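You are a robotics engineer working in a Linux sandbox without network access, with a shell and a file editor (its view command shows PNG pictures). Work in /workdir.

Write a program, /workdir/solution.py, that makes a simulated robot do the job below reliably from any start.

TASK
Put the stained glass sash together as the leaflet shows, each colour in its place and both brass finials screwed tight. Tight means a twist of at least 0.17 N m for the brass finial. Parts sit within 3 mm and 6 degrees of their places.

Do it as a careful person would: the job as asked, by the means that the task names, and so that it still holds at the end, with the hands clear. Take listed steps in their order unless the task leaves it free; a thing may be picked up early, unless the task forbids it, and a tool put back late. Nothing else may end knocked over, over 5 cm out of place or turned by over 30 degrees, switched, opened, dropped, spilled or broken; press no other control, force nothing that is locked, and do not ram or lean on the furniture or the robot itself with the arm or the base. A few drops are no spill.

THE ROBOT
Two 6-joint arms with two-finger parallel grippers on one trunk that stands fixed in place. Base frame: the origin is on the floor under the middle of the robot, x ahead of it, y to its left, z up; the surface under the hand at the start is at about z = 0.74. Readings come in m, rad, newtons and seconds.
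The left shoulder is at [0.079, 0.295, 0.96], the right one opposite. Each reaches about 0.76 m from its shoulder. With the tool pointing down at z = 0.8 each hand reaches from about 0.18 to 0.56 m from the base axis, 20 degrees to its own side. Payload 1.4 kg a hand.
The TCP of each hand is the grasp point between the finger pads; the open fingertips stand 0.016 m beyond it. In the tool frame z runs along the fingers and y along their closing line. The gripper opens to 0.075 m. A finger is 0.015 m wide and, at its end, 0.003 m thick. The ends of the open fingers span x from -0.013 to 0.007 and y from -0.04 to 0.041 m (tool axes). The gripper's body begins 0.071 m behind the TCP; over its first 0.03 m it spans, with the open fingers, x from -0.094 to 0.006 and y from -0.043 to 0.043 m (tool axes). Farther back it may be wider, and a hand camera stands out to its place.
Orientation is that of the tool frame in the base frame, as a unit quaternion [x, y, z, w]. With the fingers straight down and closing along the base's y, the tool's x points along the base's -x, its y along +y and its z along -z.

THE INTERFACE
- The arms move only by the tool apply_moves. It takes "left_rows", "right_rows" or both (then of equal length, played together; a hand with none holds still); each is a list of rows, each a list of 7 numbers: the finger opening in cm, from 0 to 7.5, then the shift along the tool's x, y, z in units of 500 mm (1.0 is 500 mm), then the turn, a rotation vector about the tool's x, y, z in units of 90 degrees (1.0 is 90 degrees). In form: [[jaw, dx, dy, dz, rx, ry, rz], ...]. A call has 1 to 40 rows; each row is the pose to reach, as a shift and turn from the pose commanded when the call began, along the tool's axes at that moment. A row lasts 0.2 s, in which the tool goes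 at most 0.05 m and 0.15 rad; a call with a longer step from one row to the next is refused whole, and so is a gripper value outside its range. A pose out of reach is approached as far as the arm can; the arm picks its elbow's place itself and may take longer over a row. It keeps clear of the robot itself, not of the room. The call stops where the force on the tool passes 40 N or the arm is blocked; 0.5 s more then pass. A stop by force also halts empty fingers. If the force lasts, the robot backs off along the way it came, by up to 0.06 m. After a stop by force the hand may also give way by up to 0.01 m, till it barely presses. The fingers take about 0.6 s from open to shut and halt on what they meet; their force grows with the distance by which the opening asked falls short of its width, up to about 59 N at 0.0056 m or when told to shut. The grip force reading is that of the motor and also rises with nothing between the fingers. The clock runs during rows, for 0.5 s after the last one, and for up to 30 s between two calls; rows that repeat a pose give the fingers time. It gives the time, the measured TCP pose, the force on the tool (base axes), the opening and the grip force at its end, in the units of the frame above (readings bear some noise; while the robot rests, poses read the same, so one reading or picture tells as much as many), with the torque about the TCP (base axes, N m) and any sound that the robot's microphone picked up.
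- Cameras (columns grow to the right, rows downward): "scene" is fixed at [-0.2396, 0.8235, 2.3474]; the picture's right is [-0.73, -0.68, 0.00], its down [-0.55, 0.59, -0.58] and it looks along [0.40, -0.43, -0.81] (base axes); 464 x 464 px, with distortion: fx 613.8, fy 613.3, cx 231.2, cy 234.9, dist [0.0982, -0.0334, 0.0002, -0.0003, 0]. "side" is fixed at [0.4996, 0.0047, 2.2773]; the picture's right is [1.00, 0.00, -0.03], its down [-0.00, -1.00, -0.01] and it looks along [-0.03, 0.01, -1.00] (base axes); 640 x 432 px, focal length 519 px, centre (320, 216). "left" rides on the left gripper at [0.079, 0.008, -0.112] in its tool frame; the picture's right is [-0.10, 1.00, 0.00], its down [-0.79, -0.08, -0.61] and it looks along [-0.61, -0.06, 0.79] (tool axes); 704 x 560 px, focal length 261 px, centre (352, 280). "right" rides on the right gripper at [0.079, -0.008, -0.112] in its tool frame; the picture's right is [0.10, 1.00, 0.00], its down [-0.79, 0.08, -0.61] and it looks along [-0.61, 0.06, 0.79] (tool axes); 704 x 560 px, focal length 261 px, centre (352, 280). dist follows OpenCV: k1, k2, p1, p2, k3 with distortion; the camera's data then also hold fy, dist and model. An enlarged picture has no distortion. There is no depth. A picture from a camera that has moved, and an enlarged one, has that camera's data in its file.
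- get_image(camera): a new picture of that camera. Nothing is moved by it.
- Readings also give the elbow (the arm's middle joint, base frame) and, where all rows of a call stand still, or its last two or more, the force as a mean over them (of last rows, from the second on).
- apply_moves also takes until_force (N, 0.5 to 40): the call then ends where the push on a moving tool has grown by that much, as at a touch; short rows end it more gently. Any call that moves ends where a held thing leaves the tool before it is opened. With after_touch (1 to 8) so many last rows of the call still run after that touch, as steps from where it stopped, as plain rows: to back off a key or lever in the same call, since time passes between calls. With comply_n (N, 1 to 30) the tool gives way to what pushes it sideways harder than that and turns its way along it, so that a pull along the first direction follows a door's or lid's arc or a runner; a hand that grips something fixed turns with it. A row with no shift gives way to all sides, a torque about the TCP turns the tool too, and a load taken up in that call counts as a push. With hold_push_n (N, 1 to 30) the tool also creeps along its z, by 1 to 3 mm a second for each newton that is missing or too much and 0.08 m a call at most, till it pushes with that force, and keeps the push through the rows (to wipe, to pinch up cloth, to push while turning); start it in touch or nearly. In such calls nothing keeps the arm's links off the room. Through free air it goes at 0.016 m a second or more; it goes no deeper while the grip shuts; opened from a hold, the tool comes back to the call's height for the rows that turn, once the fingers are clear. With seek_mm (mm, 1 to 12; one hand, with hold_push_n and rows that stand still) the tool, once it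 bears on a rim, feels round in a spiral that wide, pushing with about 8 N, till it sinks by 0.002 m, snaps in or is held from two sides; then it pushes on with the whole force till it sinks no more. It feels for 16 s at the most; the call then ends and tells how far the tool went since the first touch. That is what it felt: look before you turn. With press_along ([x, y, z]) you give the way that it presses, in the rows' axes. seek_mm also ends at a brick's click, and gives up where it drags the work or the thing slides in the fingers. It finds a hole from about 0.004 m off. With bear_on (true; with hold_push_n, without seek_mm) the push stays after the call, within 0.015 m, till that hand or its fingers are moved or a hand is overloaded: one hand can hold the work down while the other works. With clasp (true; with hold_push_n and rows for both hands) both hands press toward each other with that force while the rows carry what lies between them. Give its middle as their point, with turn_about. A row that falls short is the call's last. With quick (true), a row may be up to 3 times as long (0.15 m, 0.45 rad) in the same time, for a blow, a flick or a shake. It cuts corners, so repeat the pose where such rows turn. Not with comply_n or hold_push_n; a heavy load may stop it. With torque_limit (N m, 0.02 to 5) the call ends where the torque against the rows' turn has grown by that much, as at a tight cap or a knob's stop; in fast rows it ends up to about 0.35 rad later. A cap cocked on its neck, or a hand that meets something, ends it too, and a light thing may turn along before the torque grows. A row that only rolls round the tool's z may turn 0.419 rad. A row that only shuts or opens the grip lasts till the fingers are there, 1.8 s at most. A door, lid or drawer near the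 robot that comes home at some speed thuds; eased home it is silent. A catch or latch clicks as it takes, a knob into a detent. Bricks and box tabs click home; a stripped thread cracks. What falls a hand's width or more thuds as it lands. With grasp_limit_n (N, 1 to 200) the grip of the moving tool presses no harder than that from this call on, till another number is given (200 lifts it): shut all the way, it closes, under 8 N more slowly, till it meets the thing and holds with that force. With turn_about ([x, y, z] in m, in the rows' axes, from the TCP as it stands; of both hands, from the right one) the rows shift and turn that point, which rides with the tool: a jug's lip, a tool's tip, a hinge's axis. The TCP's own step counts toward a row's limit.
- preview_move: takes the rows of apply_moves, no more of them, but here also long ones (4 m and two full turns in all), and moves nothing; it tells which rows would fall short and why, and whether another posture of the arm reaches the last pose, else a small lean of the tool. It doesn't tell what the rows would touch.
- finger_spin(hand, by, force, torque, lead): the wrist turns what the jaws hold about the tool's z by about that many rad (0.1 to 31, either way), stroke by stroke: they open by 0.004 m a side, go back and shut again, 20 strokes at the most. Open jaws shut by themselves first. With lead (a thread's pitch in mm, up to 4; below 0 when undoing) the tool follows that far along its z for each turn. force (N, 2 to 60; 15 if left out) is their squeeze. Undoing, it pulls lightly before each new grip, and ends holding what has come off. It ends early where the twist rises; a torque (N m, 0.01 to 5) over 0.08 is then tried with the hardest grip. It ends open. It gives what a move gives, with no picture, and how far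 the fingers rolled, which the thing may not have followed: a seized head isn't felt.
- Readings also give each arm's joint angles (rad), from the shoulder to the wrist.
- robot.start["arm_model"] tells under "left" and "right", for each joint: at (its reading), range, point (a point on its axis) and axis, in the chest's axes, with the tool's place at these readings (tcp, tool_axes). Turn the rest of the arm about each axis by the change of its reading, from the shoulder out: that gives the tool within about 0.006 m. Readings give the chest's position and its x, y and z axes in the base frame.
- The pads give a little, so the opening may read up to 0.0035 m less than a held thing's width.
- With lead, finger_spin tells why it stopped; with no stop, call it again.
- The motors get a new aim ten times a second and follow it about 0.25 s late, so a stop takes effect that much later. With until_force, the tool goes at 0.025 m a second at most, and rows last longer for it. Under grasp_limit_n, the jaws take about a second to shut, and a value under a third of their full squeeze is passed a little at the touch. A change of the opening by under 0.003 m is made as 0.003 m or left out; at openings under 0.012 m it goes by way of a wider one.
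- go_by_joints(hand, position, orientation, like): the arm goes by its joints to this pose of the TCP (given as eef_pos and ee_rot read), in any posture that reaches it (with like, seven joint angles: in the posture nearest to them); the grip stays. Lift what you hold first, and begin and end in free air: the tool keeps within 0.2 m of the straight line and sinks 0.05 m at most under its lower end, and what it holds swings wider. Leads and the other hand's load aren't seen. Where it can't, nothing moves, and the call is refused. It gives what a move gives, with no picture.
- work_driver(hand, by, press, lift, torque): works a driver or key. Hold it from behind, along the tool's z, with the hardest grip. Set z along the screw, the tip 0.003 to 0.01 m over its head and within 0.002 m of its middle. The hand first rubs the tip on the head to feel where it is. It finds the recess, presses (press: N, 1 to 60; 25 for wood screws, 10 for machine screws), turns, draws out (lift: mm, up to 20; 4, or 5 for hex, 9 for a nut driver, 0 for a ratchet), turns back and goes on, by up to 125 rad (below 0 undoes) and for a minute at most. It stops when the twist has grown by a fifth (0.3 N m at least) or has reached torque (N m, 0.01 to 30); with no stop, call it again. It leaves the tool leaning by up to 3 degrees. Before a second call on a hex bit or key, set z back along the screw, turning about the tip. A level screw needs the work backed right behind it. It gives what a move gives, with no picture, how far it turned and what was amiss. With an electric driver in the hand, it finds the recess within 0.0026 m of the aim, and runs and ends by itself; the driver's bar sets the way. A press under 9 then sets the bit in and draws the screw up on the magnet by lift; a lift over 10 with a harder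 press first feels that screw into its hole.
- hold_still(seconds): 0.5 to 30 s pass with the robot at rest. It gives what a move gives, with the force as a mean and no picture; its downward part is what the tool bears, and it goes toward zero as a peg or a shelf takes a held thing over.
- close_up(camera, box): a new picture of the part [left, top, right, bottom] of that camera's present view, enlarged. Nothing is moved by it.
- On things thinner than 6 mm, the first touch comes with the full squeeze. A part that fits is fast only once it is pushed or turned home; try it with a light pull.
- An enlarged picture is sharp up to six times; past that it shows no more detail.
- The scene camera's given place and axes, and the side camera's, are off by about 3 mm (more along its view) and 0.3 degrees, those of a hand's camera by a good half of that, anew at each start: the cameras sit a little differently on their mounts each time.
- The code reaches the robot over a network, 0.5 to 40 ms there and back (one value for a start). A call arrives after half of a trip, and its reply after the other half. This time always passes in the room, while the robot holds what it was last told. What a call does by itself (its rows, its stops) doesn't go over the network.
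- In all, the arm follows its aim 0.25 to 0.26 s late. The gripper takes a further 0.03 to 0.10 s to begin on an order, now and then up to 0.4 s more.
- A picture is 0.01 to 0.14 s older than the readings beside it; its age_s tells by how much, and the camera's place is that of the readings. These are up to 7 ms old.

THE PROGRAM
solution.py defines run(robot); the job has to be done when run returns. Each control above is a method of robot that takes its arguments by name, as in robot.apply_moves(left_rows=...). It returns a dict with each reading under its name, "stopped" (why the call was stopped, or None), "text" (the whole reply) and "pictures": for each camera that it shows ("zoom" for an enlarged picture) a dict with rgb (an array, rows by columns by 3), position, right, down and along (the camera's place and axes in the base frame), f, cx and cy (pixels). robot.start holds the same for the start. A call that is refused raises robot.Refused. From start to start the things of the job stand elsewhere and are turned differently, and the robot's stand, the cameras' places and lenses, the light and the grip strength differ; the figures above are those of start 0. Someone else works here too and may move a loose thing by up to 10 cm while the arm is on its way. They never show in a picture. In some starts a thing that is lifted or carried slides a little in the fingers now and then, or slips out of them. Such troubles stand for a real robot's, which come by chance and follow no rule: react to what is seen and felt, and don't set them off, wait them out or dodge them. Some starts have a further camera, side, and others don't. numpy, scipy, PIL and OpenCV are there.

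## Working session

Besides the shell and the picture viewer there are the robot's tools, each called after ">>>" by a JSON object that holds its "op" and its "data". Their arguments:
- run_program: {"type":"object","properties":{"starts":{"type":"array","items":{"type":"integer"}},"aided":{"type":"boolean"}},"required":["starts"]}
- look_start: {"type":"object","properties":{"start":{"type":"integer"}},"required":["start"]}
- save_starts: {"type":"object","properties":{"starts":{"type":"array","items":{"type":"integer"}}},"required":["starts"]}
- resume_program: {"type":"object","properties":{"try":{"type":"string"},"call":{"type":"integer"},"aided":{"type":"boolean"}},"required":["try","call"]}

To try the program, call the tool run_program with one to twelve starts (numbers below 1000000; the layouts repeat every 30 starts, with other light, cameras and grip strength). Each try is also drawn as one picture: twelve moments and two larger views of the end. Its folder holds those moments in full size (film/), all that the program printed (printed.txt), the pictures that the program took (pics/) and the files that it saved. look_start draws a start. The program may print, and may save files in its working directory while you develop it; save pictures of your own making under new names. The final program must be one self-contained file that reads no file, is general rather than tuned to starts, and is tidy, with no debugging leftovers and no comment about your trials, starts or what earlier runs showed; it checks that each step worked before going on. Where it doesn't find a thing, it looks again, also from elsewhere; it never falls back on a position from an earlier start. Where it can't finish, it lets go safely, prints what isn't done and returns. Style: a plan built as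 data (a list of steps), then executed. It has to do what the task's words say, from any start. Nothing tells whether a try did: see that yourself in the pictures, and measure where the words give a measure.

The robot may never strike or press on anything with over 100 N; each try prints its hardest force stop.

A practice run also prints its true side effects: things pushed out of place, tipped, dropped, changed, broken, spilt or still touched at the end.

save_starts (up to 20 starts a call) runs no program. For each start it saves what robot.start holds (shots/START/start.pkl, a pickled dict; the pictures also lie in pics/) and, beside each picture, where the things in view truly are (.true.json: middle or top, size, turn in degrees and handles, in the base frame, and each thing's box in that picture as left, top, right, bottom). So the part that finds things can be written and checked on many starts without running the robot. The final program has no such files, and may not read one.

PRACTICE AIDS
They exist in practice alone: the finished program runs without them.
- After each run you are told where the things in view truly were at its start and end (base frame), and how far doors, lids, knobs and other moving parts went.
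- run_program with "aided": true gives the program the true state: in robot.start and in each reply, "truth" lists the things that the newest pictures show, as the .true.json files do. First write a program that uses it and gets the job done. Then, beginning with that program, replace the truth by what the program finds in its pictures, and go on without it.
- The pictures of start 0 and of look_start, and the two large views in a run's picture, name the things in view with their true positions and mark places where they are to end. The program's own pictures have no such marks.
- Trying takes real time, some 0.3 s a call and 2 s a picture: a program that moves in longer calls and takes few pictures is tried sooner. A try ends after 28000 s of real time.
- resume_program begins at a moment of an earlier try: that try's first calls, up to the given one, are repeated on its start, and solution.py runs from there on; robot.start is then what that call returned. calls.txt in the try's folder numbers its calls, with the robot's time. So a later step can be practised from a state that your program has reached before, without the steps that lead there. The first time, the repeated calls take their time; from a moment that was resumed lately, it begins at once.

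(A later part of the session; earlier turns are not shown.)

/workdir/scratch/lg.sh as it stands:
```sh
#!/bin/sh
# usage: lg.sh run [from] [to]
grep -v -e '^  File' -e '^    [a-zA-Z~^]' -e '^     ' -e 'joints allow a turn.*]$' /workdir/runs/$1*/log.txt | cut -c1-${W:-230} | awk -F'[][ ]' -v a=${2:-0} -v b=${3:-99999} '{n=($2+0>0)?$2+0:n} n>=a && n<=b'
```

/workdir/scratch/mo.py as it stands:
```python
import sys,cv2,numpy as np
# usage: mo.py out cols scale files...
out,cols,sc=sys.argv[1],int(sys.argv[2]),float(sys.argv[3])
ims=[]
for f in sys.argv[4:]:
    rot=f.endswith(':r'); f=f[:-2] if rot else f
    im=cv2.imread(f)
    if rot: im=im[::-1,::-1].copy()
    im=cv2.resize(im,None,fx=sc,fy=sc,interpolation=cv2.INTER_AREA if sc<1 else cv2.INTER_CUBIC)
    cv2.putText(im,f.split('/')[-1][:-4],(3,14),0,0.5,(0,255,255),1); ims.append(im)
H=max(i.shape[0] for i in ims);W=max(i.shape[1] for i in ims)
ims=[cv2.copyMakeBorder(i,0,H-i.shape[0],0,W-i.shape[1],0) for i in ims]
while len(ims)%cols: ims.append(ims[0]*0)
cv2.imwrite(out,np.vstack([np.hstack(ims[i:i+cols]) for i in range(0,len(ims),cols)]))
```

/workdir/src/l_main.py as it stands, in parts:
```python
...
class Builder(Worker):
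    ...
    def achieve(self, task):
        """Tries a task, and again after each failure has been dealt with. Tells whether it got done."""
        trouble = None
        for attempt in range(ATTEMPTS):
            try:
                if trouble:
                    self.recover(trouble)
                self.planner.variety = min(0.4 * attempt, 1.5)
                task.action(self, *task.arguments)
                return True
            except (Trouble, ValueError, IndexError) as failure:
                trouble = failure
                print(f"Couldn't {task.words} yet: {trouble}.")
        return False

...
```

>>> {"op": "run_program", "data": {"starts": [123,126,130,133,135,141,146,120,143,124,128,131]}}

```text
start 123: the program ran to its end; ended at 670 s after 371 calls; force stops 0; side effects: none; picture: runs/025_start123/film.png
truly, at the start (base frame, m): sash frame middle [0.593, 0.056, 0.837], turned -24.0 degrees; upright bar middle [0.382, 0.425, 0.828], turned -100.0 degrees; upright bar middle [0.451, 0.413, 0.828], turned -100.0 degrees; blue pane middle [0.324, 0.286, 0.778], turned -88.0 degrees; red pane middle [0.395, -0.246, 0.778], turned -89.0 degrees; blue pane middle [0.275, -0.249, 0.778], turned -89.0 degrees; yellow pane middle [0.335, -0.248, 0.778], turned -89.0 degrees; green pane middle [0.444, 0.29, 0.778], turned -88.0 degrees; yellow pane middle [0.384, 0.288, 0.778], turned -88.0 degrees; cross bar middle [0.221, 0.352, 0.747], turned -152.0 degrees; cross bar middle [0.51, -0.121, 0.747], turned -116.0 degrees; cross bar middle [0.326, -0.388, 0.747], turned -176.0 degrees; head rail middle [0.294, 0.086, 0.75], turned 133.0 degrees; brass finial middle [0.292, 0.384, 0.752], turned 97.0 degrees; brass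 finial middle [0.483, -0.203, 0.752], turned -133.0 degrees; pane rack middle [0.384, 0.288, 0.75], turned -88.0 degrees
truly, at the end (base frame, m): sash frame middle [0.377, 0.014, 0.837], turned 88.0 degrees; upright bar middle [0.378, 0.058, 0.831], turned 88.0 degrees; upright bar middle [0.375, -0.03, 0.831], turned 88.0 degrees; blue pane middle [0.379, 0.102, 0.798], turned -92.0 degrees; red pane middle [0.376, 0.015, 0.798], turned -92.0 degrees; blue pane middle [0.374, -0.074, 0.798], turned -91.0 degrees; yellow pane middle [0.335, -0.248, 0.778], turned -89.0 degrees; green pane middle [0.444, 0.29, 0.778], turned -88.0 degrees; yellow pane middle [0.384, 0.288, 0.778], turned -88.0 degrees; cross bar middle [0.221, 0.352, 0.747], turned -152.0 degrees; cross bar middle [0.376, 0.013, 0.834], turned -92.0 degrees; cross bar middle [0.373, -0.073, 0.834], turned -92.0 degrees; head rail middle [0.265, 0.012, 0.75], turned -94.0 degrees; brass finial middle [0.368, 0.547, 0.751], turned -31.0 degrees; brass finial middle [0.483, -0.203, 0.752], turned -133.0 degrees; mullion block middle [0.416, 0.419, 0.751], turned -100.0 degrees
done 9 of 19 troubles 13 ["70:the finial isn't where it was", '369:no hand can bring a cross bar to its seat']

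start 126: the program ran to its end; ended at 1847 s after 1071 calls; force stops 0; side effects: none; picture: runs/025_start126/film.png
truly, at the start (base frame, m): sash frame middle [0.651, 0.03, 0.837], turned 143.0 degrees; upright bar middle [0.42, 0.428, 0.828], turned -120.0 degrees; upright bar middle [0.48, 0.393, 0.828], turned -120.0 degrees; blue pane middle [0.432, 0.279, 0.778], turned -112.0 degrees; red pane middle [0.582, -0.313, 0.778], turned -107.0 degrees; blue pane middle [0.467, -0.278, 0.778], turned -107.0 degrees; yellow pane middle [0.524, -0.296, 0.778], turned -107.0 degrees; green pane middle [0.543, 0.234, 0.778], turned -112.0 degrees; yellow pane middle [0.487, 0.257, 0.778], turned -112.0 degrees; cross bar middle [0.628, 0.22, 0.747], turned 66.0 degrees; cross bar middle [0.448, -0.02, 0.747], turned -79.0 degrees; cross bar middle [0.554, -0.193, 0.747], turned -169.0 degrees; head rail middle [0.322, 0.028, 0.75], turned 99.0 degrees; brass finial middle [0.294, 0.352, 0.752], turned 134.0 degrees; brass finial middle [0.348, -0.215, 0.752], turned 92.0 degrees; mullion block middle [0.45, 0.41, 0.751], turned -120.0 degrees
truly, at the end (base frame, m): sash frame middle [0.395, 0.016, 0.837], turned 99.0 degrees; upright bar middle [0.388, 0.059, 0.831], turned 99.0 degrees; upright bar middle [0.402, -0.027, 0.831], turned 98.0 degrees; blue pane middle [0.382, 0.103, 0.798], turned -81.0 degrees; red pane middle [0.396, 0.017, 0.798], turned -81.0 degrees; blue pane middle [0.409, -0.071, 0.798], turned -81.0 degrees; yellow pane middle [0.409, -0.07, 0.87], turned -81.0 degrees; green pane middle [0.395, 0.017, 0.87], turned 99.0 degrees; yellow pane middle [0.382, 0.103, 0.87], turned 99.0 degrees; cross bar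 middle [0.382, 0.103, 0.834], turned 99.0 degrees; cross bar middle [0.409, -0.071, 0.834], turned -81.0 degrees; cross bar middle [0.396, 0.016, 0.834], turned -81.0 degrees; head rail middle [0.394, 0.017, 0.913], turned 99.0 degrees; brass finial middle [0.374, 0.151, 0.939], turned 64.0 degrees; brass finial middle [0.417, -0.118, 0.939], turned -168.0 degrees; mullion block middle [0.45, 0.41, 0.751], turned -120.0 degrees
done 19 of 19 troubles 0 []

start 130: the program ran to its end; ended at 255 s after 104 calls; force stops 0; side effects: none; picture: runs/025_start130/film.png
truly, at the start (base frame, m): sash frame middle [0.686, -0.023, 0.837], turned 122.0 degrees; upright bar middle [0.427, 0.28, 0.828], turned -89.0 degrees; upright bar middle [0.497, 0.281, 0.828], turned -89.0 degrees; blue pane middle [0.572, 0.209, 0.778], turned -86.0 degrees; red pane middle [0.605, -0.332, 0.778], turned -61.0 degrees; blue pane middle [0.5, -0.389, 0.778], turned -61.0 degrees; yellow pane middle [0.552, -0.36, 0.778], turned -61.0 degrees; green pane middle [0.692, 0.218, 0.778], turned -86.0 degrees; yellow pane middle [0.632, 0.214, 0.778], turned -86.0 degrees; cross bar middle [0.533, 0.096, 0.747], turned -104.0 degrees; cross bar middle [0.441, 0.145, 0.747], turned -2.0 degrees; cross bar middle [0.357, -0.32, 0.747], turned -85.0 degrees; head rail middle [0.439, -0.05, 0.75], turned -97.0 degrees; brass finial middle [0.353, 0.316, 0.752], turned 177.0 degrees; brass finial middle [0.391, -0.429, 0.752], turned -134.0 degrees; mullion block middle [0.462, 0.281, 0.751], turned -89.0 degrees
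truly, at the end (base frame, m): sash frame middle [0.686, -0.023, 0.837], turned 122.0 degrees; upright bar middle [0.427, 0.28, 0.828], turned -89.0 degrees; upright bar middle [0.497, 0.281, 0.828], turned -89.0 degrees; blue pane middle [0.572, 0.209, 0.778], turned -86.0 degrees; red pane middle [0.602, -0.331, 0.778], turned -61.0 degrees; blue pane middle [0.496, -0.389, 0.778], turned -61.0 degrees; yellow pane middle [0.549, -0.36, 0.778], turned -61.0 degrees; green pane middle [0.692, 0.218, 0.778], turned -86.0 degrees; yellow pane middle [0.632, 0.214, 0.778], turned -86.0 degrees; cross bar middle [0.378, 0.426, 0.747], turned 136.0 degrees; cross bar middle [0.441, -0.288, 0.747], turned 33.0 degrees; cross bar middle [0.357, -0.32, 0.747], turned -85.0 degrees; head rail middle [0.497, -0.105, 0.75], turned -72.0 degrees; brass finial middle [0.353, 0.316, 0.752], turned 177.0 degrees; brass finial middle [0.391, -0.429, 0.752], turned -134.0 degrees
done 2 of 19 troubles 12 ['102:no hand can bring a upright to its seat', '102:no hand can bring a upright to its seat']

start 133: the program ran to its end; ended at 1482 s after 835 calls; force stops 0; side effects: none; picture: runs/025_start133/film.png
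truly, at the start (base frame, m): sash frame middle [0.51, 0.035, 0.837], turned 98.0 degrees; upright bar middle [0.461, 0.429, 0.828], turned -104.0 degrees; upright bar middle [0.53, 0.412, 0.828], turned -104.0 degrees; blue pane middle [0.574, 0.281, 0.778], turned -82.0 degrees; red pane middle [0.553, -0.256, 0.778], turned -84.0 degrees; blue pane middle [0.434, -0.269, 0.778], turned -84.0 degrees; yellow pane middle [0.493, -0.262, 0.778], turned -84.0 degrees; green pane middle [0.692, 0.299, 0.778], turned -82.0 degrees; yellow pane middle [0.633, 0.29, 0.778], turned -82.0 degrees; cross bar middle [0.467, 0.277, 0.747], turned 123.0 degrees; cross bar middle [0.662, 0.125, 0.747], turned -93.0 degrees; cross bar middle [0.366, 0.057, 0.747], turned -77.0 degrees; head rail middle [0.305, 0.004, 0.75], turned -87.0 degrees; brass finial middle [0.322, 0.216, 0.752], turned 93.0 degrees; brass finial middle [0.616, -0.103, 0.752], turned -175.0 degrees; mullion block middle [0.496, 0.421, 0.751], turned -104.0 degrees
truly, at the end (base frame, m): sash frame middle [0.371, -0.012, 0.837], turned 99.0 degrees; upright bar middle [0.365, 0.031, 0.831], turned 98.0 degrees; upright bar middle [0.378, -0.055, 0.831], turned 99.0 degrees; blue pane middle [0.359, 0.075, 0.798], turned -81.0 degrees; red pane middle [0.372, -0.012, 0.798], turned -81.0 degrees; blue pane middle [0.384, -0.098, 0.798], turned -81.0 degrees; yellow pane middle [0.385, -0.098, 0.87], turned -81.0 degrees; green pane middle [0.371, -0.013, 0.87], turned -81.0 degrees; yellow pane middle [0.358, 0.075, 0.87], turned -81.0 degrees; cross bar middle [0.359, 0.074, 0.834], turned 99.0 degrees; cross bar middle [0.371, -0.013, 0.834], turned -82.0 degrees; cross bar middle [0.385, -0.098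, 0.834], turned 99.0 degrees; head rail middle [0.371, -0.012, 0.913], turned 99.0 degrees; brass finial middle [0.351, 0.123, 0.939], turned 109.0 degrees; brass finial middle [0.392, -0.147, 0.939], turned -99.0 degrees; mullion block middle [0.495, 0.421, 0.751], turned -104.0 degrees
done 19 of 19 troubles 0 []

start 135: the program ran to its end; ended at 867 s after 440 calls; force stops 0; side effects: none; picture: runs/025_start135/film.png
truly, at the start (base frame, m): sash frame middle [0.661, 0.074, 0.837], turned -166.0 degrees; upright bar middle [0.51, 0.373, 0.828], turned -120.0 degrees; upright bar middle [0.571, 0.338, 0.828], turned -120.0 degrees; blue pane middle [0.471, 0.23, 0.778], turned -99.0 degrees; red pane middle [0.595, -0.309, 0.778], turned -112.0 degrees; blue pane middle [0.484, -0.265, 0.778], turned -112.0 degrees; yellow pane middle [0.54, -0.287, 0.778], turned -112.0 degrees; green pane middle [0.589, 0.212, 0.778], turned -99.0 degrees; yellow pane middle [0.53, 0.221, 0.778], turned -99.0 degrees; cross bar middle [0.479, -0.158, 0.747], turned 133.0 degrees; cross bar middle [0.346, 0.173, 0.747], turned 62.0 degrees; cross bar middle [0.714, -0.057, 0.747], turned -91.0 degrees; head rail middle [0.336, -0.041, 0.75], turned -96.0 degrees; brass finial middle [0.393, 0.271, 0.752], turned 111.0 degrees; brass finial middle [0.548, -0.13, 0.752], turned -109.0 degrees; mullion block middle [0.541, 0.356, 0.751], turned -120.0 degrees
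truly, at the end (base frame, m): sash frame middle [0.375, -0.085, 0.837], turned -92.0 degrees; upright bar middle [0.377, -0.041, 0.831], turned 86.0 degrees; upright bar middle [0.373, -0.129, 0.831], turned 86.0 degrees; blue pane middle [0.379, 0.003, 0.798], turned 88.0 degrees; red pane middle [0.375, -0.084, 0.798], turned -92.0 degrees; blue pane middle [0.371, -0.172, 0.798], turned -92.0 degrees; yellow pane middle [0.522, -0.285, 0.778], turned -112.0 degrees; green pane middle [0.572, 0.214, 0.778], turned -98.0 degrees; yellow pane middle [0.513, 0.223, 0.778], turned -98.0 degrees; cross bar middle [0.371, -0.173, 0.834], turned 88.0 degrees; cross bar middle [0.375, -0.084, 0.834], turned -92.0 degrees; cross bar middle [0.714, -0.057, 0.747], turned -91.0 degrees; head rail middle [0.451, -0.488, 0.75], turned -158.0 degrees; brass finial middle [0.393, 0.271, 0.752], turned 111.0 degrees; brass finial middle [0.548, -0.13, 0.752], turned -109.0 degrees; pane rack middle [0.522, -0.285, 0.75], turned -112.0 degrees
done 9 of 19 troubles 15 ['69:the left hand finds no free way', '142:the left hand was stopped: out of reach']

start 141: the program ran to its end; ended at 1547 s after 828 calls; force stops 0; side effects: none; picture: runs/025_start141/film.png
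truly, at the start (base frame, m): sash frame middle [0.597, 0.034, 0.837], turned 145.0 degrees; upright bar middle [0.358, 0.386, 0.828], turned -74.0 degrees; upright bar middle [0.425, 0.405, 0.828], turned -74.0 degrees; blue pane middle [0.382, 0.243, 0.778], turned -88.0 degrees; red pane middle [0.487, -0.238, 0.778], turned -73.0 degrees; blue pane middle [0.372, -0.273, 0.778], turned -73.0 degrees; yellow pane middle [0.43, -0.256, 0.778], turned -73.0 degrees; green pane middle [0.502, 0.246, 0.778], turned -88.0 degrees; yellow pane middle [0.442, 0.245, 0.778], turned -88.0 degrees; cross bar middle [0.608, 0.253, 0.747], turned -97.0 degrees; cross bar middle [0.382, 0.153, 0.747], turned 33.0 degrees; cross bar middle [0.319, -0.132, 0.747], turned 88.0 degrees; head rail middle [0.275, 0.091, 0.75], turned 95.0 degrees; brass finial middle [0.251, 0.29, 0.752], turned 169.0 degrees; brass finial middle [0.583, -0.312, 0.752], turned 178.0 degrees; pane rack middle [0.442, 0.245, 0.75], turned -88.0 degrees
truly, at the end (base frame, m): sash frame middle [0.391, 0.006, 0.837], turned 91.0 degrees; upright bar middle [0.392, -0.038, 0.831], turned 91.0 degrees; upright bar middle [0.39, 0.05, 0.831], turned -89.0 degrees; blue pane middle [0.388, 0.094, 0.798], turned -89.0 degrees; red pane middle [0.39, 0.006, 0.798], turned 91.0 degrees; blue pane middle [0.393, -0.082, 0.798], turned 92.0 degrees; yellow pane middle [0.393, -0.082, 0.87], turned -89.0 degrees; green pane middle [0.39, 0.006, 0.87], turned -89.0 degrees; yellow pane middle [0.389, 0.094, 0.87], turned -89.0 degrees; cross bar middle [0.388, 0.094, 0.834], turned -88.0 degrees; cross bar middle [0.39, 0.005, 0.834], turned -89.0 degrees; cross bar middle [0.393, -0.081, 0.834], turned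 91.0 degrees; head rail middle [0.391, 0.006, 0.913], turned 91.0 degrees; brass finial middle [0.287, 0.099, 0.752], turned 175.0 degrees; brass finial middle [0.394, -0.13, 0.939], turned -75.0 degrees; pane rack middle [0.441, 0.245, 0.75], turned -88.0 degrees
done 16 of 19 troubles 15 ["92:the cross bar isn't where it was", '147:the left hand finds no free way']

start 146: the program ran to its end; ended at 1861 s after 1053 calls; force stops 0; side effects: none; picture: runs/025_start146/film.png
truly, at the start (base frame, m): sash frame middle [0.48, -0.165, 0.837], turned 91.0 degrees; upright bar middle [0.432, 0.193, 0.828], turned -124.0 degrees; upright bar middle [0.491, 0.154, 0.828], turned -124.0 degrees; blue pane middle [0.597, 0.155, 0.778], turned -106.0 degrees; red pane middle [0.606, -0.463, 0.778], turned -94.0 degrees; blue pane middle [0.486, -0.455, 0.778], turned -94.0 degrees; yellow pane middle [0.546, -0.459, 0.778], turned -94.0 degrees; green pane middle [0.712, 0.122, 0.778], turned -106.0 degrees; yellow pane middle [0.655, 0.138, 0.778], turned -106.0 degrees; cross bar middle [0.336, 0.264, 0.747], turned 1.0 degrees; cross bar middle [0.584, -0.185, 0.747], turned 95.0 degrees; cross bar middle [0.336, -0.517, 0.747], turned -22.0 degrees; head rail middle [0.38, -0.284, 0.75], turned -86.0 degrees; brass finial middle [0.381, -0.01, 0.752], turned -89.0 degrees; brass finial middle [0.306, -0.004, 0.752], turned 152.0 degrees; mullion block middle [0.461, 0.173, 0.751], turned -124.0 degrees
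truly, at the end (base frame, m): sash frame middle [0.375, -0.055, 0.837], turned 90.0 degrees; upright bar middle [0.375, -0.012, 0.831], turned -90.0 degrees; upright bar middle [0.376, -0.099, 0.831], turned -90.0 degrees; blue pane middle [0.376, -0.143, 0.798], turned -90.0 degrees; red pane middle [0.375, -0.055, 0.798], turned 90.0 degrees; blue pane middle [0.375, 0.032, 0.798], turned 91.0 degrees; yellow pane middle [0.376, -0.143, 0.87], turned 91.0 degrees; green pane middle [0.376, -0.055, 0.87], turned 91.0 degrees; yellow pane middle [0.375, 0.033, 0.87], turned -90.0 degrees; cross bar middle [0.374, 0.033, 0.834], turned -89.0 degrees; cross bar middle [0.375, -0.056, 0.834], turned 90.0 degrees; cross bar middle [0.376, -0.143, 0.834], turned 90.0 degrees; head rail middle [0.375, -0.056, 0.913], turned -89.0 degrees; brass finial middle [0.374, 0.081, 0.939], turned 149.0 degrees; brass finial middle [0.377, -0.191, 0.939], turned 129.0 degrees
done 19 of 19 troubles 8 ["55:the head rail isn't where it was", '69:the left hand finds no free way']

start 120: the program ran to its end; ended at 1539 s after 833 calls; force stops 0; side effects: none; picture: runs/025_start120/film.png
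truly, at the start (base frame, m): sash frame middle [0.514, 0.026, 0.837], turned -90.0 degrees; upright bar middle [0.339, 0.453, 0.828], turned -82.0 degrees; upright bar middle [0.408, 0.463, 0.828], turned -82.0 degrees; blue pane middle [0.57, 0.29, 0.778], turned -81.0 degrees; red pane middle [0.584, -0.26, 0.778], turned -108.0 degrees; blue pane middle [0.47, -0.223, 0.778], turned -108.0 degrees; yellow pane middle [0.527, -0.241, 0.778], turned -108.0 degrees; green pane middle [0.689, 0.308, 0.778], turned -81.0 degrees; yellow pane middle [0.629, 0.299, 0.778], turned -81.0 degrees; cross bar middle [0.371, 0.339, 0.747], turned -109.0 degrees; cross bar middle [0.444, 0.11, 0.747], turned -98.0 degrees; cross bar middle [0.625, 0.071, 0.747], turned 34.0 degrees; head rail middle [0.359, -0.072, 0.75], turned 94.0 degrees; brass finial middle [0.377, 0.179, 0.752], turned -73.0 degrees; brass finial middle [0.615, -0.045, 0.752], turned -154.0 degrees; mullion block middle [0.374, 0.458, 0.751], turned -82.0 degrees
truly, at the end (base frame, m): sash frame middle [0.351, -0.028, 0.837], turned -91.0 degrees; upright bar middle [0.351, -0.071, 0.831], turned 89.0 degrees; upright bar middle [0.352, 0.016, 0.831], turned 89.0 degrees; blue pane middle [0.352, 0.06, 0.798], turned -91.0 degrees; red pane middle [0.351, -0.028, 0.798], turned -91.0 degrees; blue pane middle [0.35, -0.115, 0.798], turned -91.0 degrees; yellow pane middle [0.35, -0.115, 0.87], turned -91.0 degrees; green pane middle [0.351, -0.028, 0.87], turned -91.0 degrees; yellow pane middle [0.352, 0.06, 0.87], turned -91.0 degrees; cross bar middle [0.352, 0.06, 0.834], turned 90.0 degrees; cross bar middle [0.351, -0.028, 0.834], turned -91.0 degrees; cross bar middle [0.351, -0.115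, 0.834], turned 89.0 degrees; head rail middle [0.351, -0.027, 0.913], turned 89.0 degrees; brass finial middle [0.352, 0.108, 0.939], turned -158.0 degrees; brass finial middle [0.35, -0.164, 0.939], turned -80.0 degrees; mullion block middle [0.373, 0.458, 0.751], turned -82.0 degrees
done 19 of 19 troubles 2 ['66:the left hand was stopped: stopped in row 4 (left hand): the', "233:the red pane isn't where it was"]

start 143: the program ran to its end; ended at 1732 s after 962 calls; force stops 0; side effects: none; picture: runs/025_start143/film.png
truly, at the start (base frame, m): sash frame middle [0.652, 0.006, 0.837], turned 140.0 degrees; upright bar middle [0.449, 0.374, 0.828], turned -82.0 degrees; upright bar middle [0.519, 0.385, 0.828], turned -82.0 degrees; blue pane middle [0.374, 0.236, 0.778], turned -105.0 degrees; red pane middle [0.509, -0.285, 0.778], turned -73.0 degrees; blue pane middle [0.395, -0.32, 0.778], turned -73.0 degrees; yellow pane middle [0.452, -0.303, 0.778], turned -73.0 degrees; green pane middle [0.491, 0.205, 0.778], turned -105.0 degrees; yellow pane middle [0.433, 0.22, 0.778], turned -105.0 degrees; cross bar middle [0.355, 0.405, 0.747], turned -47.0 degrees; cross bar middle [0.415, -0.175, 0.747], turned -14.0 degrees; cross bar middle [0.665, -0.203, 0.747], turned 104.0 degrees; head rail middle [0.303, -0.192, 0.75], turned 82.0 degrees; brass finial middle [0.694, 0.252, 0.752], turned -58.0 degrees; brass finial middle [0.528, -0.185, 0.752], turned 36.0 degrees; pane rack middle [0.452, -0.303, 0.75], turned -73.0 degrees
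truly, at the end (base frame, m): sash frame middle [0.357, -0.031, 0.837], turned 79.0 degrees; upright bar middle [0.349, -0.074, 0.831], turned -101.0 degrees; upright bar middle [0.365, 0.012, 0.831], turned -101.0 degrees; blue pane middle [0.374, 0.054, 0.798], turned 79.0 degrees; red pane middle [0.357, -0.031, 0.798], turned 79.0 degrees; blue pane middle [0.341, -0.118, 0.798], turned -101.0 degrees; yellow pane middle [0.513, -0.174, 0.742], turned -19.0 degrees; green pane middle [0.357, -0.031, 0.87], turned 79.0 degrees; yellow pane middle [0.373, 0.055, 0.87], turned -101.0 degrees; cross bar middle [0.373, 0.054, 0.834], turned -101.0 degrees; cross bar middle [0.357, -0.032, 0.834], turned 79.0 degrees; cross bar middle [0.341, -0.118, 0.834], turned -101.0 degrees; head rail middle [0.422, -0.49, 0.75], turned -39.0 degrees; brass finial middle [0.46, -0.046, 0.752], turned 160.0 degrees; brass finial middle [0.387, 0.474, 0.752], turned 47.0 degrees; mullion block middle [0.484, 0.379, 0.751], turned -82.0 degrees
done 12 of 19 troubles 14 ['105:the right hand was stopped: stopped in row 4 (right hand): t', '227:the left hand finds no free way']

start 124: the program ran to its end; ended at 1598 s after 902 calls; force stops 0; side effects: none; picture: runs/025_start124/film.png
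truly, at the start (base frame, m): sash frame middle [0.511, -0.037, 0.837], turned -83.0 degrees; upright bar middle [0.371, 0.38, 0.828], turned -80.0 degrees; upright bar middle [0.44, 0.392, 0.828], turned -80.0 degrees; blue pane middle [0.492, 0.201, 0.778], turned -86.0 degrees; red pane middle [0.534, -0.303, 0.778], turned -105.0 degrees; blue pane middle [0.418, -0.271, 0.778], turned -105.0 degrees; yellow pane middle [0.476, -0.287, 0.778], turned -105.0 degrees; green pane middle [0.612, 0.21, 0.778], turned -86.0 degrees; yellow pane middle [0.552, 0.205, 0.778], turned -86.0 degrees; cross bar middle [0.364, 0.193, 0.747], turned -69.0 degrees; cross bar middle [0.257, -0.15, 0.747], turned 87.0 degrees; cross bar middle [0.69, 0.09, 0.747], turned 132.0 degrees; head rail middle [0.311, -0.081, 0.75], turned -86.0 degrees; brass finial middle [0.694, 0.276, 0.752], turned -36.0 degrees; brass finial middle [0.412, -0.169, 0.752], turned -134.0 degrees; mullion block middle [0.406, 0.386, 0.751], turned -80.0 degrees
truly, at the end (base frame, m): sash frame middle [0.367, 0.072, 0.837], turned -89.0 degrees; upright bar middle [0.368, 0.029, 0.831], turned -89.0 degrees; upright bar middle [0.366, 0.116, 0.831], turned 91.0 degrees; blue pane middle [0.365, 0.16, 0.798], turned -89.0 degrees; red pane middle [0.367, 0.072, 0.798], turned -89.0 degrees; blue pane middle [0.368, -0.015, 0.798], turned -89.0 degrees; yellow pane middle [0.369, -0.015, 0.87], turned -89.0 degrees; green pane middle [0.367, 0.072, 0.87], turned -89.0 degrees; yellow pane middle [0.365, 0.16, 0.87], turned -89.0 degrees; cross bar middle [0.369, -0.015, 0.834], turned 91.0 degrees; cross bar middle [0.367, 0.072, 0.834], turned 91.0 degrees; cross bar middle [0.364, 0.16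, 0.834], turned 91.0 degrees; head rail middle [0.367, 0.072, 0.913], turned -89.0 degrees; brass finial middle [0.364, 0.209, 0.939], turned 105.0 degrees; brass finial middle [0.369, -0.064, 0.939], turned -63.0 degrees; mullion block middle [0.405, 0.387, 0.751], turned -80.0 degrees
done 19 of 19 troubles 1 ["280:the blue pane isn't where it was"]

start 128: the program ran to its end; ended at 1998 s after 1206 calls; force stops 0; side effects: none; picture: runs/025_start128/film.png
truly, at the start (base frame, m): sash frame middle [0.475, -0.084, 0.837], turned -91.0 degrees; upright bar middle [0.3, 0.35, 0.828], turned -98.0 degrees; upright bar middle [0.369, 0.34, 0.828], turned -98.0 degrees; blue pane middle [0.342, 0.237, 0.778], turned -100.0 degrees; red pane middle [0.521, -0.313, 0.778], turned -90.0 degrees; blue pane middle [0.401, -0.314, 0.778], turned -90.0 degrees; yellow pane middle [0.461, -0.314, 0.778], turned -90.0 degrees; green pane middle [0.46, 0.216, 0.778], turned -100.0 degrees; yellow pane middle [0.401, 0.226, 0.778], turned -100.0 degrees; cross bar middle [0.611, 0.069, 0.747], turned 174.0 degrees; cross bar middle [0.589, -0.095, 0.747], turned 13.0 degrees; cross bar middle [0.407, -0.409, 0.747], turned -18.0 degrees; head rail middle [0.324, -0.063, 0.75], turned -83.0 degrees; brass finial middle [0.546, 0.118, 0.752], turned 92.0 degrees; brass finial middle [0.394, -0.128, 0.752], turned -135.0 degrees; mullion block middle [0.335, 0.345, 0.751], turned -98.0 degrees
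truly, at the end (base frame, m): sash frame middle [0.365, -0.035, 0.837], turned -91.0 degrees; upright bar middle [0.366, 0.008, 0.831], turned 90.0 degrees; upright bar middle [0.365, -0.079, 0.831], turned 89.0 degrees; blue pane middle [0.366, 0.053, 0.798], turned -90.0 degrees; red pane middle [0.365, -0.035, 0.798], turned 89.0 degrees; blue pane middle [0.365, -0.123, 0.798], turned -91.0 degrees; yellow pane middle [0.364, -0.122, 0.87], turned 89.0 degrees; green pane middle [0.365, -0.035, 0.87], turned -91.0 degrees; yellow pane middle [0.366, 0.053, 0.87], turned -90.0 degrees; cross bar middle [0.366, 0.052, 0.834], turned 90.0 degrees; cross bar middle [0.365, -0.036, 0.834], turned 89.0 degrees; cross bar middle [0.365, -0.123, 0.834], turned 89.0 degrees; head rail middle [0.365, -0.035, 0.913], turned -91.0 degrees; brass finial middle [0.367, 0.101, 0.939], turned 64.0 degrees; brass finial middle [0.364, -0.171, 0.939], turned 58.0 degrees; mullion block middle [0.335, 0.345, 0.751], turned -98.0 degrees
done 19 of 19 troubles 2 ["52:the head rail isn't where it was", '76:the right hand was stopped: stopped in row 5 (right hand): t']

start 131: the program ran to its end; ended at 1651 s after 927 calls; force stops 0; side effects: none; picture: runs/025_start131/film.png
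truly, at the start (base frame, m): sash frame middle [0.492, -0.096, 0.837], turned -80.0 degrees; upright bar middle [0.344, 0.315, 0.828], turned -98.0 degrees; upright bar middle [0.413, 0.305, 0.828], turned -98.0 degrees; blue pane middle [0.491, 0.176, 0.778], turned -88.0 degrees; red pane middle [0.559, -0.406, 0.778], turned -86.0 degrees; blue pane middle [0.44, -0.415, 0.778], turned -86.0 degrees; yellow pane middle [0.5, -0.41, 0.778], turned -86.0 degrees; green pane middle [0.611, 0.181, 0.778], turned -88.0 degrees; yellow pane middle [0.551, 0.179, 0.778], turned -88.0 degrees; cross bar middle [0.695, -0.09, 0.747], turned -102.0 degrees; cross bar middle [0.386, 0.012, 0.747], turned 87.0 degrees; cross bar middle [0.613, -0.091, 0.747], turned -55.0 degrees; head rail middle [0.338, -0.36, 0.75], turned 76.0 degrees; brass finial middle [0.415, 0.149, 0.752], turned 135.0 degrees; brass finial middle [0.64, -0.268, 0.752], turned -73.0 degrees; mullion block middle [0.379, 0.31, 0.751], turned -98.0 degrees
truly, at the end (base frame, m): sash frame middle [0.377, -0.008, 0.837], turned -82.0 degrees; upright bar middle [0.372, 0.035, 0.831], turned 98.0 degrees; upright bar middle [0.383, -0.051, 0.831], turned -83.0 degrees; blue pane middle [0.366, 0.079, 0.798], turned -82.0 degrees; red pane middle [0.378, -0.009, 0.798], turned 98.0 degrees; blue pane middle [0.389, -0.095, 0.798], turned 97.0 degrees; yellow pane middle [0.389, -0.094, 0.87], turned 97.0 degrees; green pane middle [0.378, -0.009, 0.87], turned -82.0 degrees; yellow pane middle [0.366, 0.079, 0.87], turned -82.0 degrees; cross bar middle [0.389, -0.095, 0.834], turned -83.0 degrees; cross bar middle [0.378, -0.009, 0.834], turned 98.0 degrees; cross bar middle [0.366, 0.079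, 0.834], turned -82.0 degrees; head rail middle [0.377, -0.008, 0.913], turned 98.0 degrees; brass finial middle [0.359, 0.127, 0.939], turned 51.0 degrees; brass finial middle [0.395, -0.143, 0.939], turned -161.0 degrees; mullion block middle [0.378, 0.31, 0.751], turned -98.0 degrees
done 19 of 19 troubles 2 ["76:the cross bar isn't where it was", "284:the blue pane isn't where it was"]
```

```bash
cd /workdir
for s in 123 126 130 133 135 141 146 120 143 124 128 131; do echo "== $s"; grep -A1 '###' runs/025_start$s/log.txt | grep -v '^--' | paste - - | sed -e 's/\[[0-9]* [0-9]*s w[0-9]*\]     at/ @/' -e "s/Couldn't//" | cut -c1-260 | uniq -f3 -c | head -16; done
```

```text
== 123
      1 [70 129s w423] ###  bring the frame and the parts in reach yet: the finial isn't where it was.	 @ prepare > carry > set_down > locate
     12 [369 630s w1441] ###  set in the cross bar at 87.4 mm yet: no hand can bring a cross bar to its seat.	 @ install > fetch
== 126
== 130
     12 [102 217s w695] ###  set in the upright at -43.7 mm yet: no hand can bring a upright to its seat.	 @ install > fetch
== 133
== 135
      1 [69 164s w671] ###  bring the frame and the parts in reach yet: the left hand finds no free way.	 @ prepare > carry > travel > find_path
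      1 [142 339s w989] ###  set in the upright at -43.7 mm yet: the left hand was stopped: out of reach.	 @ install > transfer > take > travel > follow > send
      1 [250 513s w1275] ###  set in the blue pane at 87.4 mm yet: the blue pane isn't where it was.	 @ install > locate
      1 [294 584s w1403] ###  set in the red pane at 0 mm yet: the red pane isn't where it was.	 @ install > locate
      1 [362 681s w1575] ###  set in the cross bar at -87.4 mm yet: the cross bar isn't where it was.	 @ install > transfer > take > locate
     10 [440 866s w2015] ###  set in the cross bar at 87.4 mm yet: no hand can bring a cross bar to its seat.	 @ install > fetch
== 141
      1 [92 174s w589] ###  bring the frame and the parts in reach yet: the cross bar isn't where it was.	 @ prepare > carry > take
      1 [147 281s w791] ###  set in the upright at -43.7 mm yet: the left hand finds no free way.	 @ install > transfer > take > travel > find_path
      1 [308 557s w1276] ###  set in the blue pane at -87.4 mm yet: the blue pane isn't where it was.	 @ install > locate
      1 [392 723s w1678] ###  set in the cross bar at 87.4 mm yet: the cross bar isn't where it was.	 @ install > transfer > take > locate
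      8 [695 1274s w2623] ###  put on the finial at 136 mm yet: the left hand finds no free way.	 @ install > fetch > prepare > carry > travel > find_path
      3 [828 1547s w3021] ###  put on the finial at 136 mm yet: the left hand finds no free way.	 @ install > transfer > take > travel > find_path
== 146
      1 [55 107s w386] ###  bring the frame and the parts in reach yet: the head rail isn't where it was.	 @ prepare > carry > take > locate
      1 [69 136s w532] ###  bring the frame and the parts in reach yet: the left hand finds no free way.	 @ prepare > carry > travel > find_path
      1 [298 503s w1119] ###  set in the blue pane at 87.4 mm yet: the blue pane isn't where it was.	 @ install > locate
      1 [338 569s w1231] ###  set in the red pane at 0 mm yet: the red pane isn't where it was.	 @ install > locate
      2 [357 612s w1339] ###  set in the blue pane at -87.4 mm yet: the block isn't where it was.	 @ install > fetch > prepare > carry > locate
      1 [435 781s w1627] ###  set in the blue pane at -87.4 mm yet: the blue pane stands a little elsewhere.	 @ install > transfer > take
      1 [1023 1809s w3128] ###  put the racks back and clear the hands yet: the block isn't where it was.	 @ tidy > put_back > carry > locate
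== 120
      1 [66 141s w452] ###  bring the frame and the parts in reach yet: the left hand was stopped: stopped in row 4 (left hand): the held thing left the tool; the commanded pose is now the measured one.	 @ prepare > carry > travel > follow > send
      1 [233 443s w1007] ###  set in the red pane at 0 mm yet: the red pane isn't where it was.	 @ install > locate
== 143
      1 [105 202s w668] ###  bring the frame and the parts in reach yet: the right hand was stopped: stopped in row 4 (right hand): the held thing left the tool; the commanded pose is now the measured one.	 @ prepare > carry > travel > follow > send
      1 [227 443s w1086] ###  set in the upright at 43.7 mm yet: the left hand finds no free way.	 @ install > transfer > take > travel > find_path
      1 [587 1057s w2245] ###  set in the yellow pane at -87.4 mm yet: the right hand was stopped: stopped in row 10 (right hand): the held thing left the tool; the commanded pose is now the measured one.	 @ install > transfer > insert > travel > follow > send
     11 [625 1121s w2314] ###  set in the yellow pane at -87.4 mm yet: not found: yellow pane.	 @ recover > look_round
== 124
      1 [280 493s w1048] ###  set in the blue pane at -87.4 mm yet: the blue pane isn't where it was.	 @ install > locate
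== 128
      1 [52 97s w332] ###  bring the frame and the parts in reach yet: the head rail isn't where it was.	 @ prepare > carry > take > locate
      1 [76 149s w484] ###  bring the frame and the parts in reach yet: the right hand was stopped: stopped in row 5 (right hand): the held thing left the tool; the commanded pose is now the measured one.	 @ prepare > carry > travel > follow > send
== 131
      1 [76 140s w550] ###  bring the frame and the parts in reach yet: the cross bar isn't where it was.	 @ prepare > carry > take > locate
      1 [284 479s w1061] ###  set in the blue pane at 87.4 mm yet: the blue pane isn't where it was.	 @ install > locate
```

```bash
cd /workdir; sh scratch/lg.sh 025_start124 255 300; ls runs/025_start124 | grep -v -e state -e '^v0' | head -30
```

```text
[255 457s w980]   settle 2 [0.53 1.18 0.79] -> [1.03 0.41 0.77] [ 0.04 -0.21  0.18]
[256 458s w981]   width 3.1 force 56
[261 472s w1010]   look rl blue pane 0.70 d[ 0.3 -0.   0.7 -0.   0.  -0.1]; frame 0.52 d[-0.2 -0.1  0.   0.   0.  -0.1]
[264 476s w1015]   settle 3 [ 0.63 -0.99 -8.68] -> [-0.45 -0.1   0.87] [ 0.08 -0.04  0.06]
[266 476s w1018]   look rl blue pane 0.66 d[ 0.  -0.1 -0.1 -0.  -0.1  0.1]; frame 0.52 d[ 0.1  0.1  0.  -0.   0.   0.1]
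[267 479s w1021]   settle 1 [ -0.6   -0.07 -11.5 ] -> [-0.58 -0.41 -2.81] [-0.07  0.36  0.07]
[272 483s w1027]   enter True (0.4 -0.6 142.8) (0.4 -0.6 142.8) (0.4 -0.6 142.8) (0.4 -0.6 142.8) (0.3 -0.4 140.2) (-0.2 0.2 136.9) (0.3 -0.5 134.3) (-0.4 0.2 129.7) (0.2 0.1 125.0) [ 0.   0.2 -0. ]
[275 490s w1036]   lower True G(0.0 -0.1 86.0) G(-0.0 -0.1 46.9) G(-0.4 0.2 38.8) [ 0.1  0.1 -0.1]
[280 493s w1048]   LOST rl blue pane -1.00/-1.00/-1.00/-1.00 d[0. 0. 0. 0. 0. 0.]
[280 493s w1048] ### Couldn't set in the blue pane at -87.4 mm yet: the blue pane isn't where it was.
[280 493s w1048]     at install > locate
[284 504s w1062]   look lr frame 0.68 d[-0.1 -0.1 -0.   0.  -0.   0.1]
[288 510s w1073]   look lr blue pane 0.71 d[ 0.  -0.2 -0.1  0.7 -0.1 -0. ]
[290 510s w1078]   look lr blue pane 0.70 d[ 0.  -0.1  0.2 -0.1 -0.   0.1]
[290 510s w1078] TASK 7 set in the cross bar at -87.4 mm
[290 510s w1078] take cross bar right hand grasp [   4.   -0.   23. -177.    0.   31.]  at [ 39.7 -41.9  74.7]
[292 520s w1084]   look r cross bar 0.66 d[-0.1 -0.   0.   0.   0.  -0.1]
[294 522s w1087]   look r cross bar 0.65 d[ 0.2 -0.2 -0.   0.   0.  -0.1]
[299 526s w1090]   settle 4 [ 2.65 -0.97  0.2 ] -> [ 1.27  0.09 -0.08] [ 0.04 -0.42  0.27]
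[300 527s w1091]   width 18.9 force 56
calls.txt
fail_0280.pkl
film
film.png
loc_0280.pkl
log.txt
o0280_0.jpg
o0280_1.jpg
pics
printed.txt
solution.py
```

```bash
cd /workdir; python scratch/mo.py scratch/a.png 2 0.9 runs/025_start124/o0280_0.jpg runs/025_start124/o0280_1.jpg; cat scratch/d2.py scratch/lib3.py scratch/lib2.py; cat dev/devlib.py
```

```text
exec(open('/workdir/scratch/lib3.py').read())
for f in sys.argv[1:]:
    scene,saved,bodies,views=load('/workdir/runs/'+f); print(f,[str(b) for b in bodies]); scene.restore(saved)
    H=Hands.__new__(Hands); H.scene=scene; it=iter(views); H.picture=lambda *a:next(it)
    arms=[v.camera.carrier for v in views]; P=[a.pose() for a in arms]
    try: H.locate(bodies,arms)
    except Lost: pass
    print('   arm shift',[tw(inverse(T)@a.pose()).round(1) for a,T in zip(arms,P)])
exec(open('/workdir/scratch/lib2.py').read()); os.makedirs('/tmp/mock',exist_ok=True); os.chdir('/tmp/mock')
exec(compile(open('/workdir/dev/trace.py').read(),'trace','exec'))
class Dummy: n=0;t=0
ROBOT[0]=Dummy()
import glob
for f in sorted(glob.glob('/workdir/src/[a-y]_*.py'))+['/workdir/dev/devlib.py']: exec(compile(open(f).read(),f,'exec'))
class Stub:
    def __init__(s,n): s.start=pickle.load(open(f'/workdir/shots/{n}/start.pkl','rb'))
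def things(n): return [t for f in glob.glob(f'/workdir/shots/{n}/pics/*.true.json') for t in json.load(open(f))['things']]
import pickle,time,json,glob,os,sys
np.set_printoptions(precision=2, suppress=True, linewidth=200)
def from_truth(scene,things):
    th={(t['name'],tuple(t['centre'])):t for t in things}
    racks=[]
    for t in th.values():
        T=shift([*t['centre'][:2],TABLE_Z])@turn(Z,t['yaw']*DEG)
        k={'sash frame':'frame','cross bar':'cross bar','head rail':'head rail','yellow pane':'rack','brass finial':'finial'}.get(t['name'])
        if k=='finial': T=T@shift([-.016,0,.012])@turn(Y,np.pi/2)
        if k: scene.add(k,None,T,table_doubt(T,1,1 if k!='finial' else 5))
    U=[t for t in th.values() if t['name']=='upright bar']
    T=shift([*np.mean([t['centre'][:2] for t in U],0),TABLE_Z])@turn(Z,U[0]['yaw']*DEG); blk=scene.add('block',None,T,table_doubt(T,1,1))
    for s in (-1,1): scene.add('upright',blk,shift([0,s*.035,.006]),doubt([.5,.5,.2],[.5,.5,1]))
    for t in th.values():
        if t['name'].endswith(' pane'):
            r=min(scene.all('rack'),key=lambda r:np.linalg.norm(r.centre()-t['centre'])); y=apply(inverse(r.pose()),[t['centre']])[0,1]
            scene.add(t['name'],r,shift([0,round(y/.06)*.06,.006]),doubt([1,.4,.2],[1.5,.1,.5]))
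def overlay(scene,view,name=None,bodies=None):
    im=np.clip(255*(view.rgb/255)**0.8,0,255).astype(np.uint8).copy()
    for b in bodies or scene.bodies:
        o=Outline(view,b,scene,True)
        if len(o.rows)<3: continue
        o.probe(FINEST); o.evidence(np.zeros(6))
        for p,w,sg in zip(o.pixels,o.weights,o.signed): cv2.circle(im,(int(p[0]*16),int(p[1]*16)),12,((0,255,0) if sg else (0,255,255)) if w>.25 else (255,0,255),-1,cv2.LINE_AA,4)
    if name: cv2.imwrite(name,im[...,::-1],[cv2.IMWRITE_JPEG_QUALITY,88] if name.endswith('jpg') else [])
    return im
def tw(T): t=as_twist(T); return np.r_[t[:3]/MM,t[3:]/DEG]
def plan_view(worlds,name,marks=()):
    ims=[]
    for title,world in worlds:
        im=np.full((420,620,3),255,np.uint8); P=lambda p:np.int32(np.c_[310-p[:,1]*500,420-(p[:,0]-.05)*500])
        for h in SIDE: cv2.circle(im,tuple(map(int,P(arm_base(h)[None])[0])),int(.53*500),(200,200,200),1)
        for b,T in world.items():
            c=tuple(map(int,COLOURS[b.shape.material][::-1])) if isinstance(b,Body) else (200,200,200)
            for h in b.shape.hulls: cv2.polylines(im,[cv2.convexHull(P(apply(T,h.points)))],True,(255,0,255) if b in marks else c,1)
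        cv2.putText(im,title,(5,15),0,.5,(0,0,0)); ims.append(im)
    while len(ims)%3: ims.append(ims[0]*0)
    cv2.imwrite(name,np.vstack([np.hstack(ims[i:i+3]) for i in range(0,len(ims),3)]))
```

View /workdir/scratch/a.png

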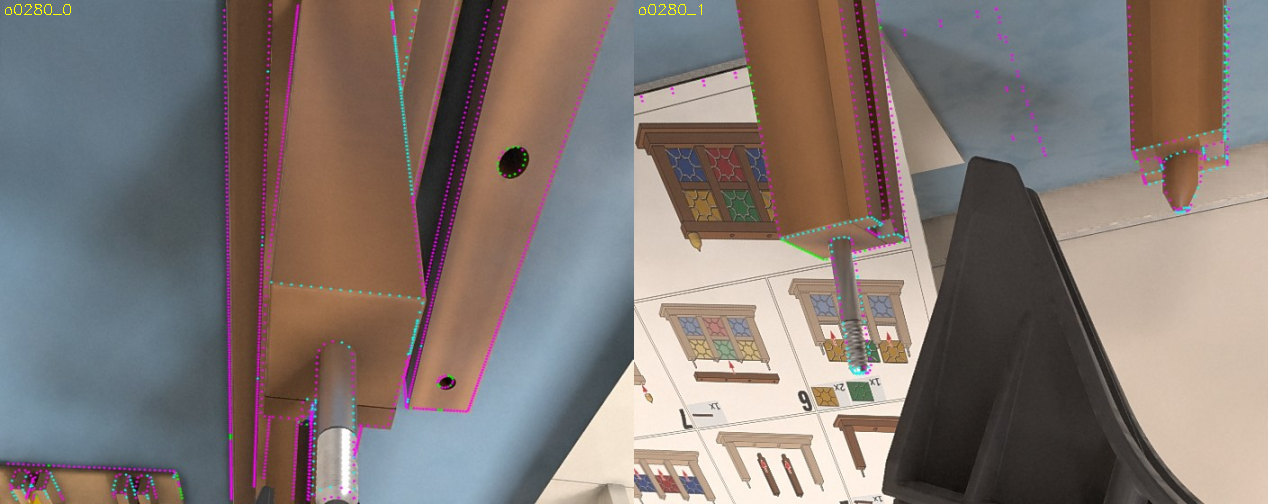

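```bash
cd /workdir; sh scratch/lg.sh 025_start141 680 720 | cut -c1-200 | head -50; sh scratch/lg.sh 025_start141 135 150;  sh scratch/lg.sh 025_start135 60 72; cat scratch/c4.py
```

```text
[681 1250s w2581]   settle 3 [-0.01  1.79  0.09] -> [ 0.82 -0.53 -0.22] [ 0.02  0.12 -0.43]
[683 1254s w2587]    ! apply_moves stopped in row 6 (right hand): the torque grew by the amount asked; the commanded pose is now the measured one
[684 1254s w2588]   twist 45 True h -0.3 off [-0.7  0.2  0.1  0.4]
[685 1257s w2589] TASK 16 put on the finial at 136 mm
[685 1257s w2589] site (38,0,-269) bad 0 1s finL~
[685 1257s w2589] CARRY finial to (28,3,-267)
[687 1264s w2593] take finial left hand grasp [ -10.    1.    4.  -98.   18. -140.] rough at [24.3 28.7 75.2]
[689 1268s w2596]   look l finial 0.48 d[ 0.   0.2 -0.1  0.4  0.  -0. ]
[691 1270s w2598]   look l finial 0.42/0.43/0.43/0.43 d[ 0.   0.2 -0.4 -0.  -0.   0. ]
[693 1272s w2599]   settle 1 [ 0.37 -1.46  1.29] -> [ 0.63 -0.97  1.25] [-0.25 -0.17  0.14]
[694 1274s w2600]   width 23.0 force 60
[695 1274s w2623] ### Couldn't put on the finial at 136 mm yet: the left hand finds no free way.
[695 1274s w2623]     at install > fetch > prepare > carry > travel > find_path
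[704 1300s w2645]   look l finial 0.46/0.45/0.47/0.45 d[ 0.  -2.   1.6 -3.7 -0.   0. ]
[704 1300s w2646] site (38,0,-269) bad 0 1s finL~
[704 1300s w2646] CARRY finial to (28,-3,-265)
[704 1300s w2646] take finial left hand grasp [ -10.    1.    4.  -98.   18. -140.] rough at [24.2 28.8 75.2]
[706 1303s w2647]   look l finial 0.48 d[ 0.  -0.8 -0.  -0.3  0.   0. ]
[708 1305s w2649]   look l finial 0.42/0.42/0.42/0.42 d[ 0.   0.4 -0.1  0.1 -0.   0. ]
[709 1306s w2650]   settle 0 [0.11 0.03 0.32] -> [0.11 0.03 0.32] [-0.08 -0.21  0.07]
[710 1307s w2651]   width 23.8 force 60
[711 1308s w2678] ### Couldn't put on the finial at 136 mm yet: the left hand finds no free way.
[711 1308s w2678]     at install > fetch > prepare > carry > travel > find_path
[720 1340s w2705]   look l finial 0.47/0.46/0.46/0.45 d[0.  0.  1.4 0.3 0.  0. ]
[720 1340s w2705] site (38,0,-269) bad 0 0s finL~
[720 1340s w2705] CARRY finial to (28,3,-258)
[720 1340s w2705] take finial left hand grasp [ -10.    1.    4.  -92.   19. -144.] rough at [24.1 28.8 75.2]
[135 250s w710]   look r frame 0.67 d[-0.1  0.2 -0.   0.   0.  -0. ]
[136 252s w711]   settle 0 [ 0.53  0.1  -1.86] -> [ 0.53  0.1  -1.86] [-0.1  -0.12  0.3 ]
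[137 252s w712]   width 26.9 force 60
[146 275s w744]   look r frame 0.66 d[-1.3 -0.5 -0.   0.   0.   0.3]
[146 275s w744]   down at (38,0,-269)
[146 275s w744] TASK 2 set in the upright at -43.7 mm
[146 275s w744] take upright left hand grasp [   0.    0.  115. -176.    0.   39.]  at [35.1 38.1 82.8]
[147 281s w791] ### Couldn't set in the upright at -43.7 mm yet: the left hand finds no free way.
[147 281s w791]     at install > transfer > take > travel > find_path
[147 281s w792] take upright left hand grasp [   0.    0.  115. -176.    0.   39.]  at [35.1 38.1 82.8]
[149 303s w830]   look l upright 0.62 d[ 0.  -0.1 -0.   0.  -0.  -0. ]
[61 156s w640]   look l head rail 0.64 d[-0.1 -0.9  0.  -0.  -0.   0.1]
[63 158s w642]   look l head rail 0.64 d[-0.6  0.3  0.  -0.   0.  -0. ]
[67 161s w645]   settle 3 [-0.11  2.28 -0.3 ] -> [-0.16 -0.39  2.66] [-0.24  0.01  0.25]
[68 163s w647]   width 29.4 force 56
[69 164s w671] ### Couldn't bring the frame and the parts in reach yet: the left hand finds no free way.
[69 164s w671]     at prepare > carry > travel > find_path
exec(open('/workdir/scratch/lib3.py').read())
np.set_printoptions(precision=2)
for f in sys.argv[1:]:
    W=load('/workdir/runs/'+f); sc=W.scene; print(f)
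    for a in W.arms:
        held=sc.held(a)
        print(' ',a,'q',a.q,'tcp',a.pose()[:3,3],'dir',a.pose()[:3,2],'w',round(a.width*1000),held,'hand gap %.1f'%(1000*hand_gaps(a,a.q[None],a.width,sc.poses([held] if held else []))[0]),'arm gap %.0f'%(1000*arm_gaps(a,a.q[None],a.other.balls())[0]),'rest arm gap %.0f'%(1000*arm_gaps(a,REST[None],a.other.balls())[0]))
```

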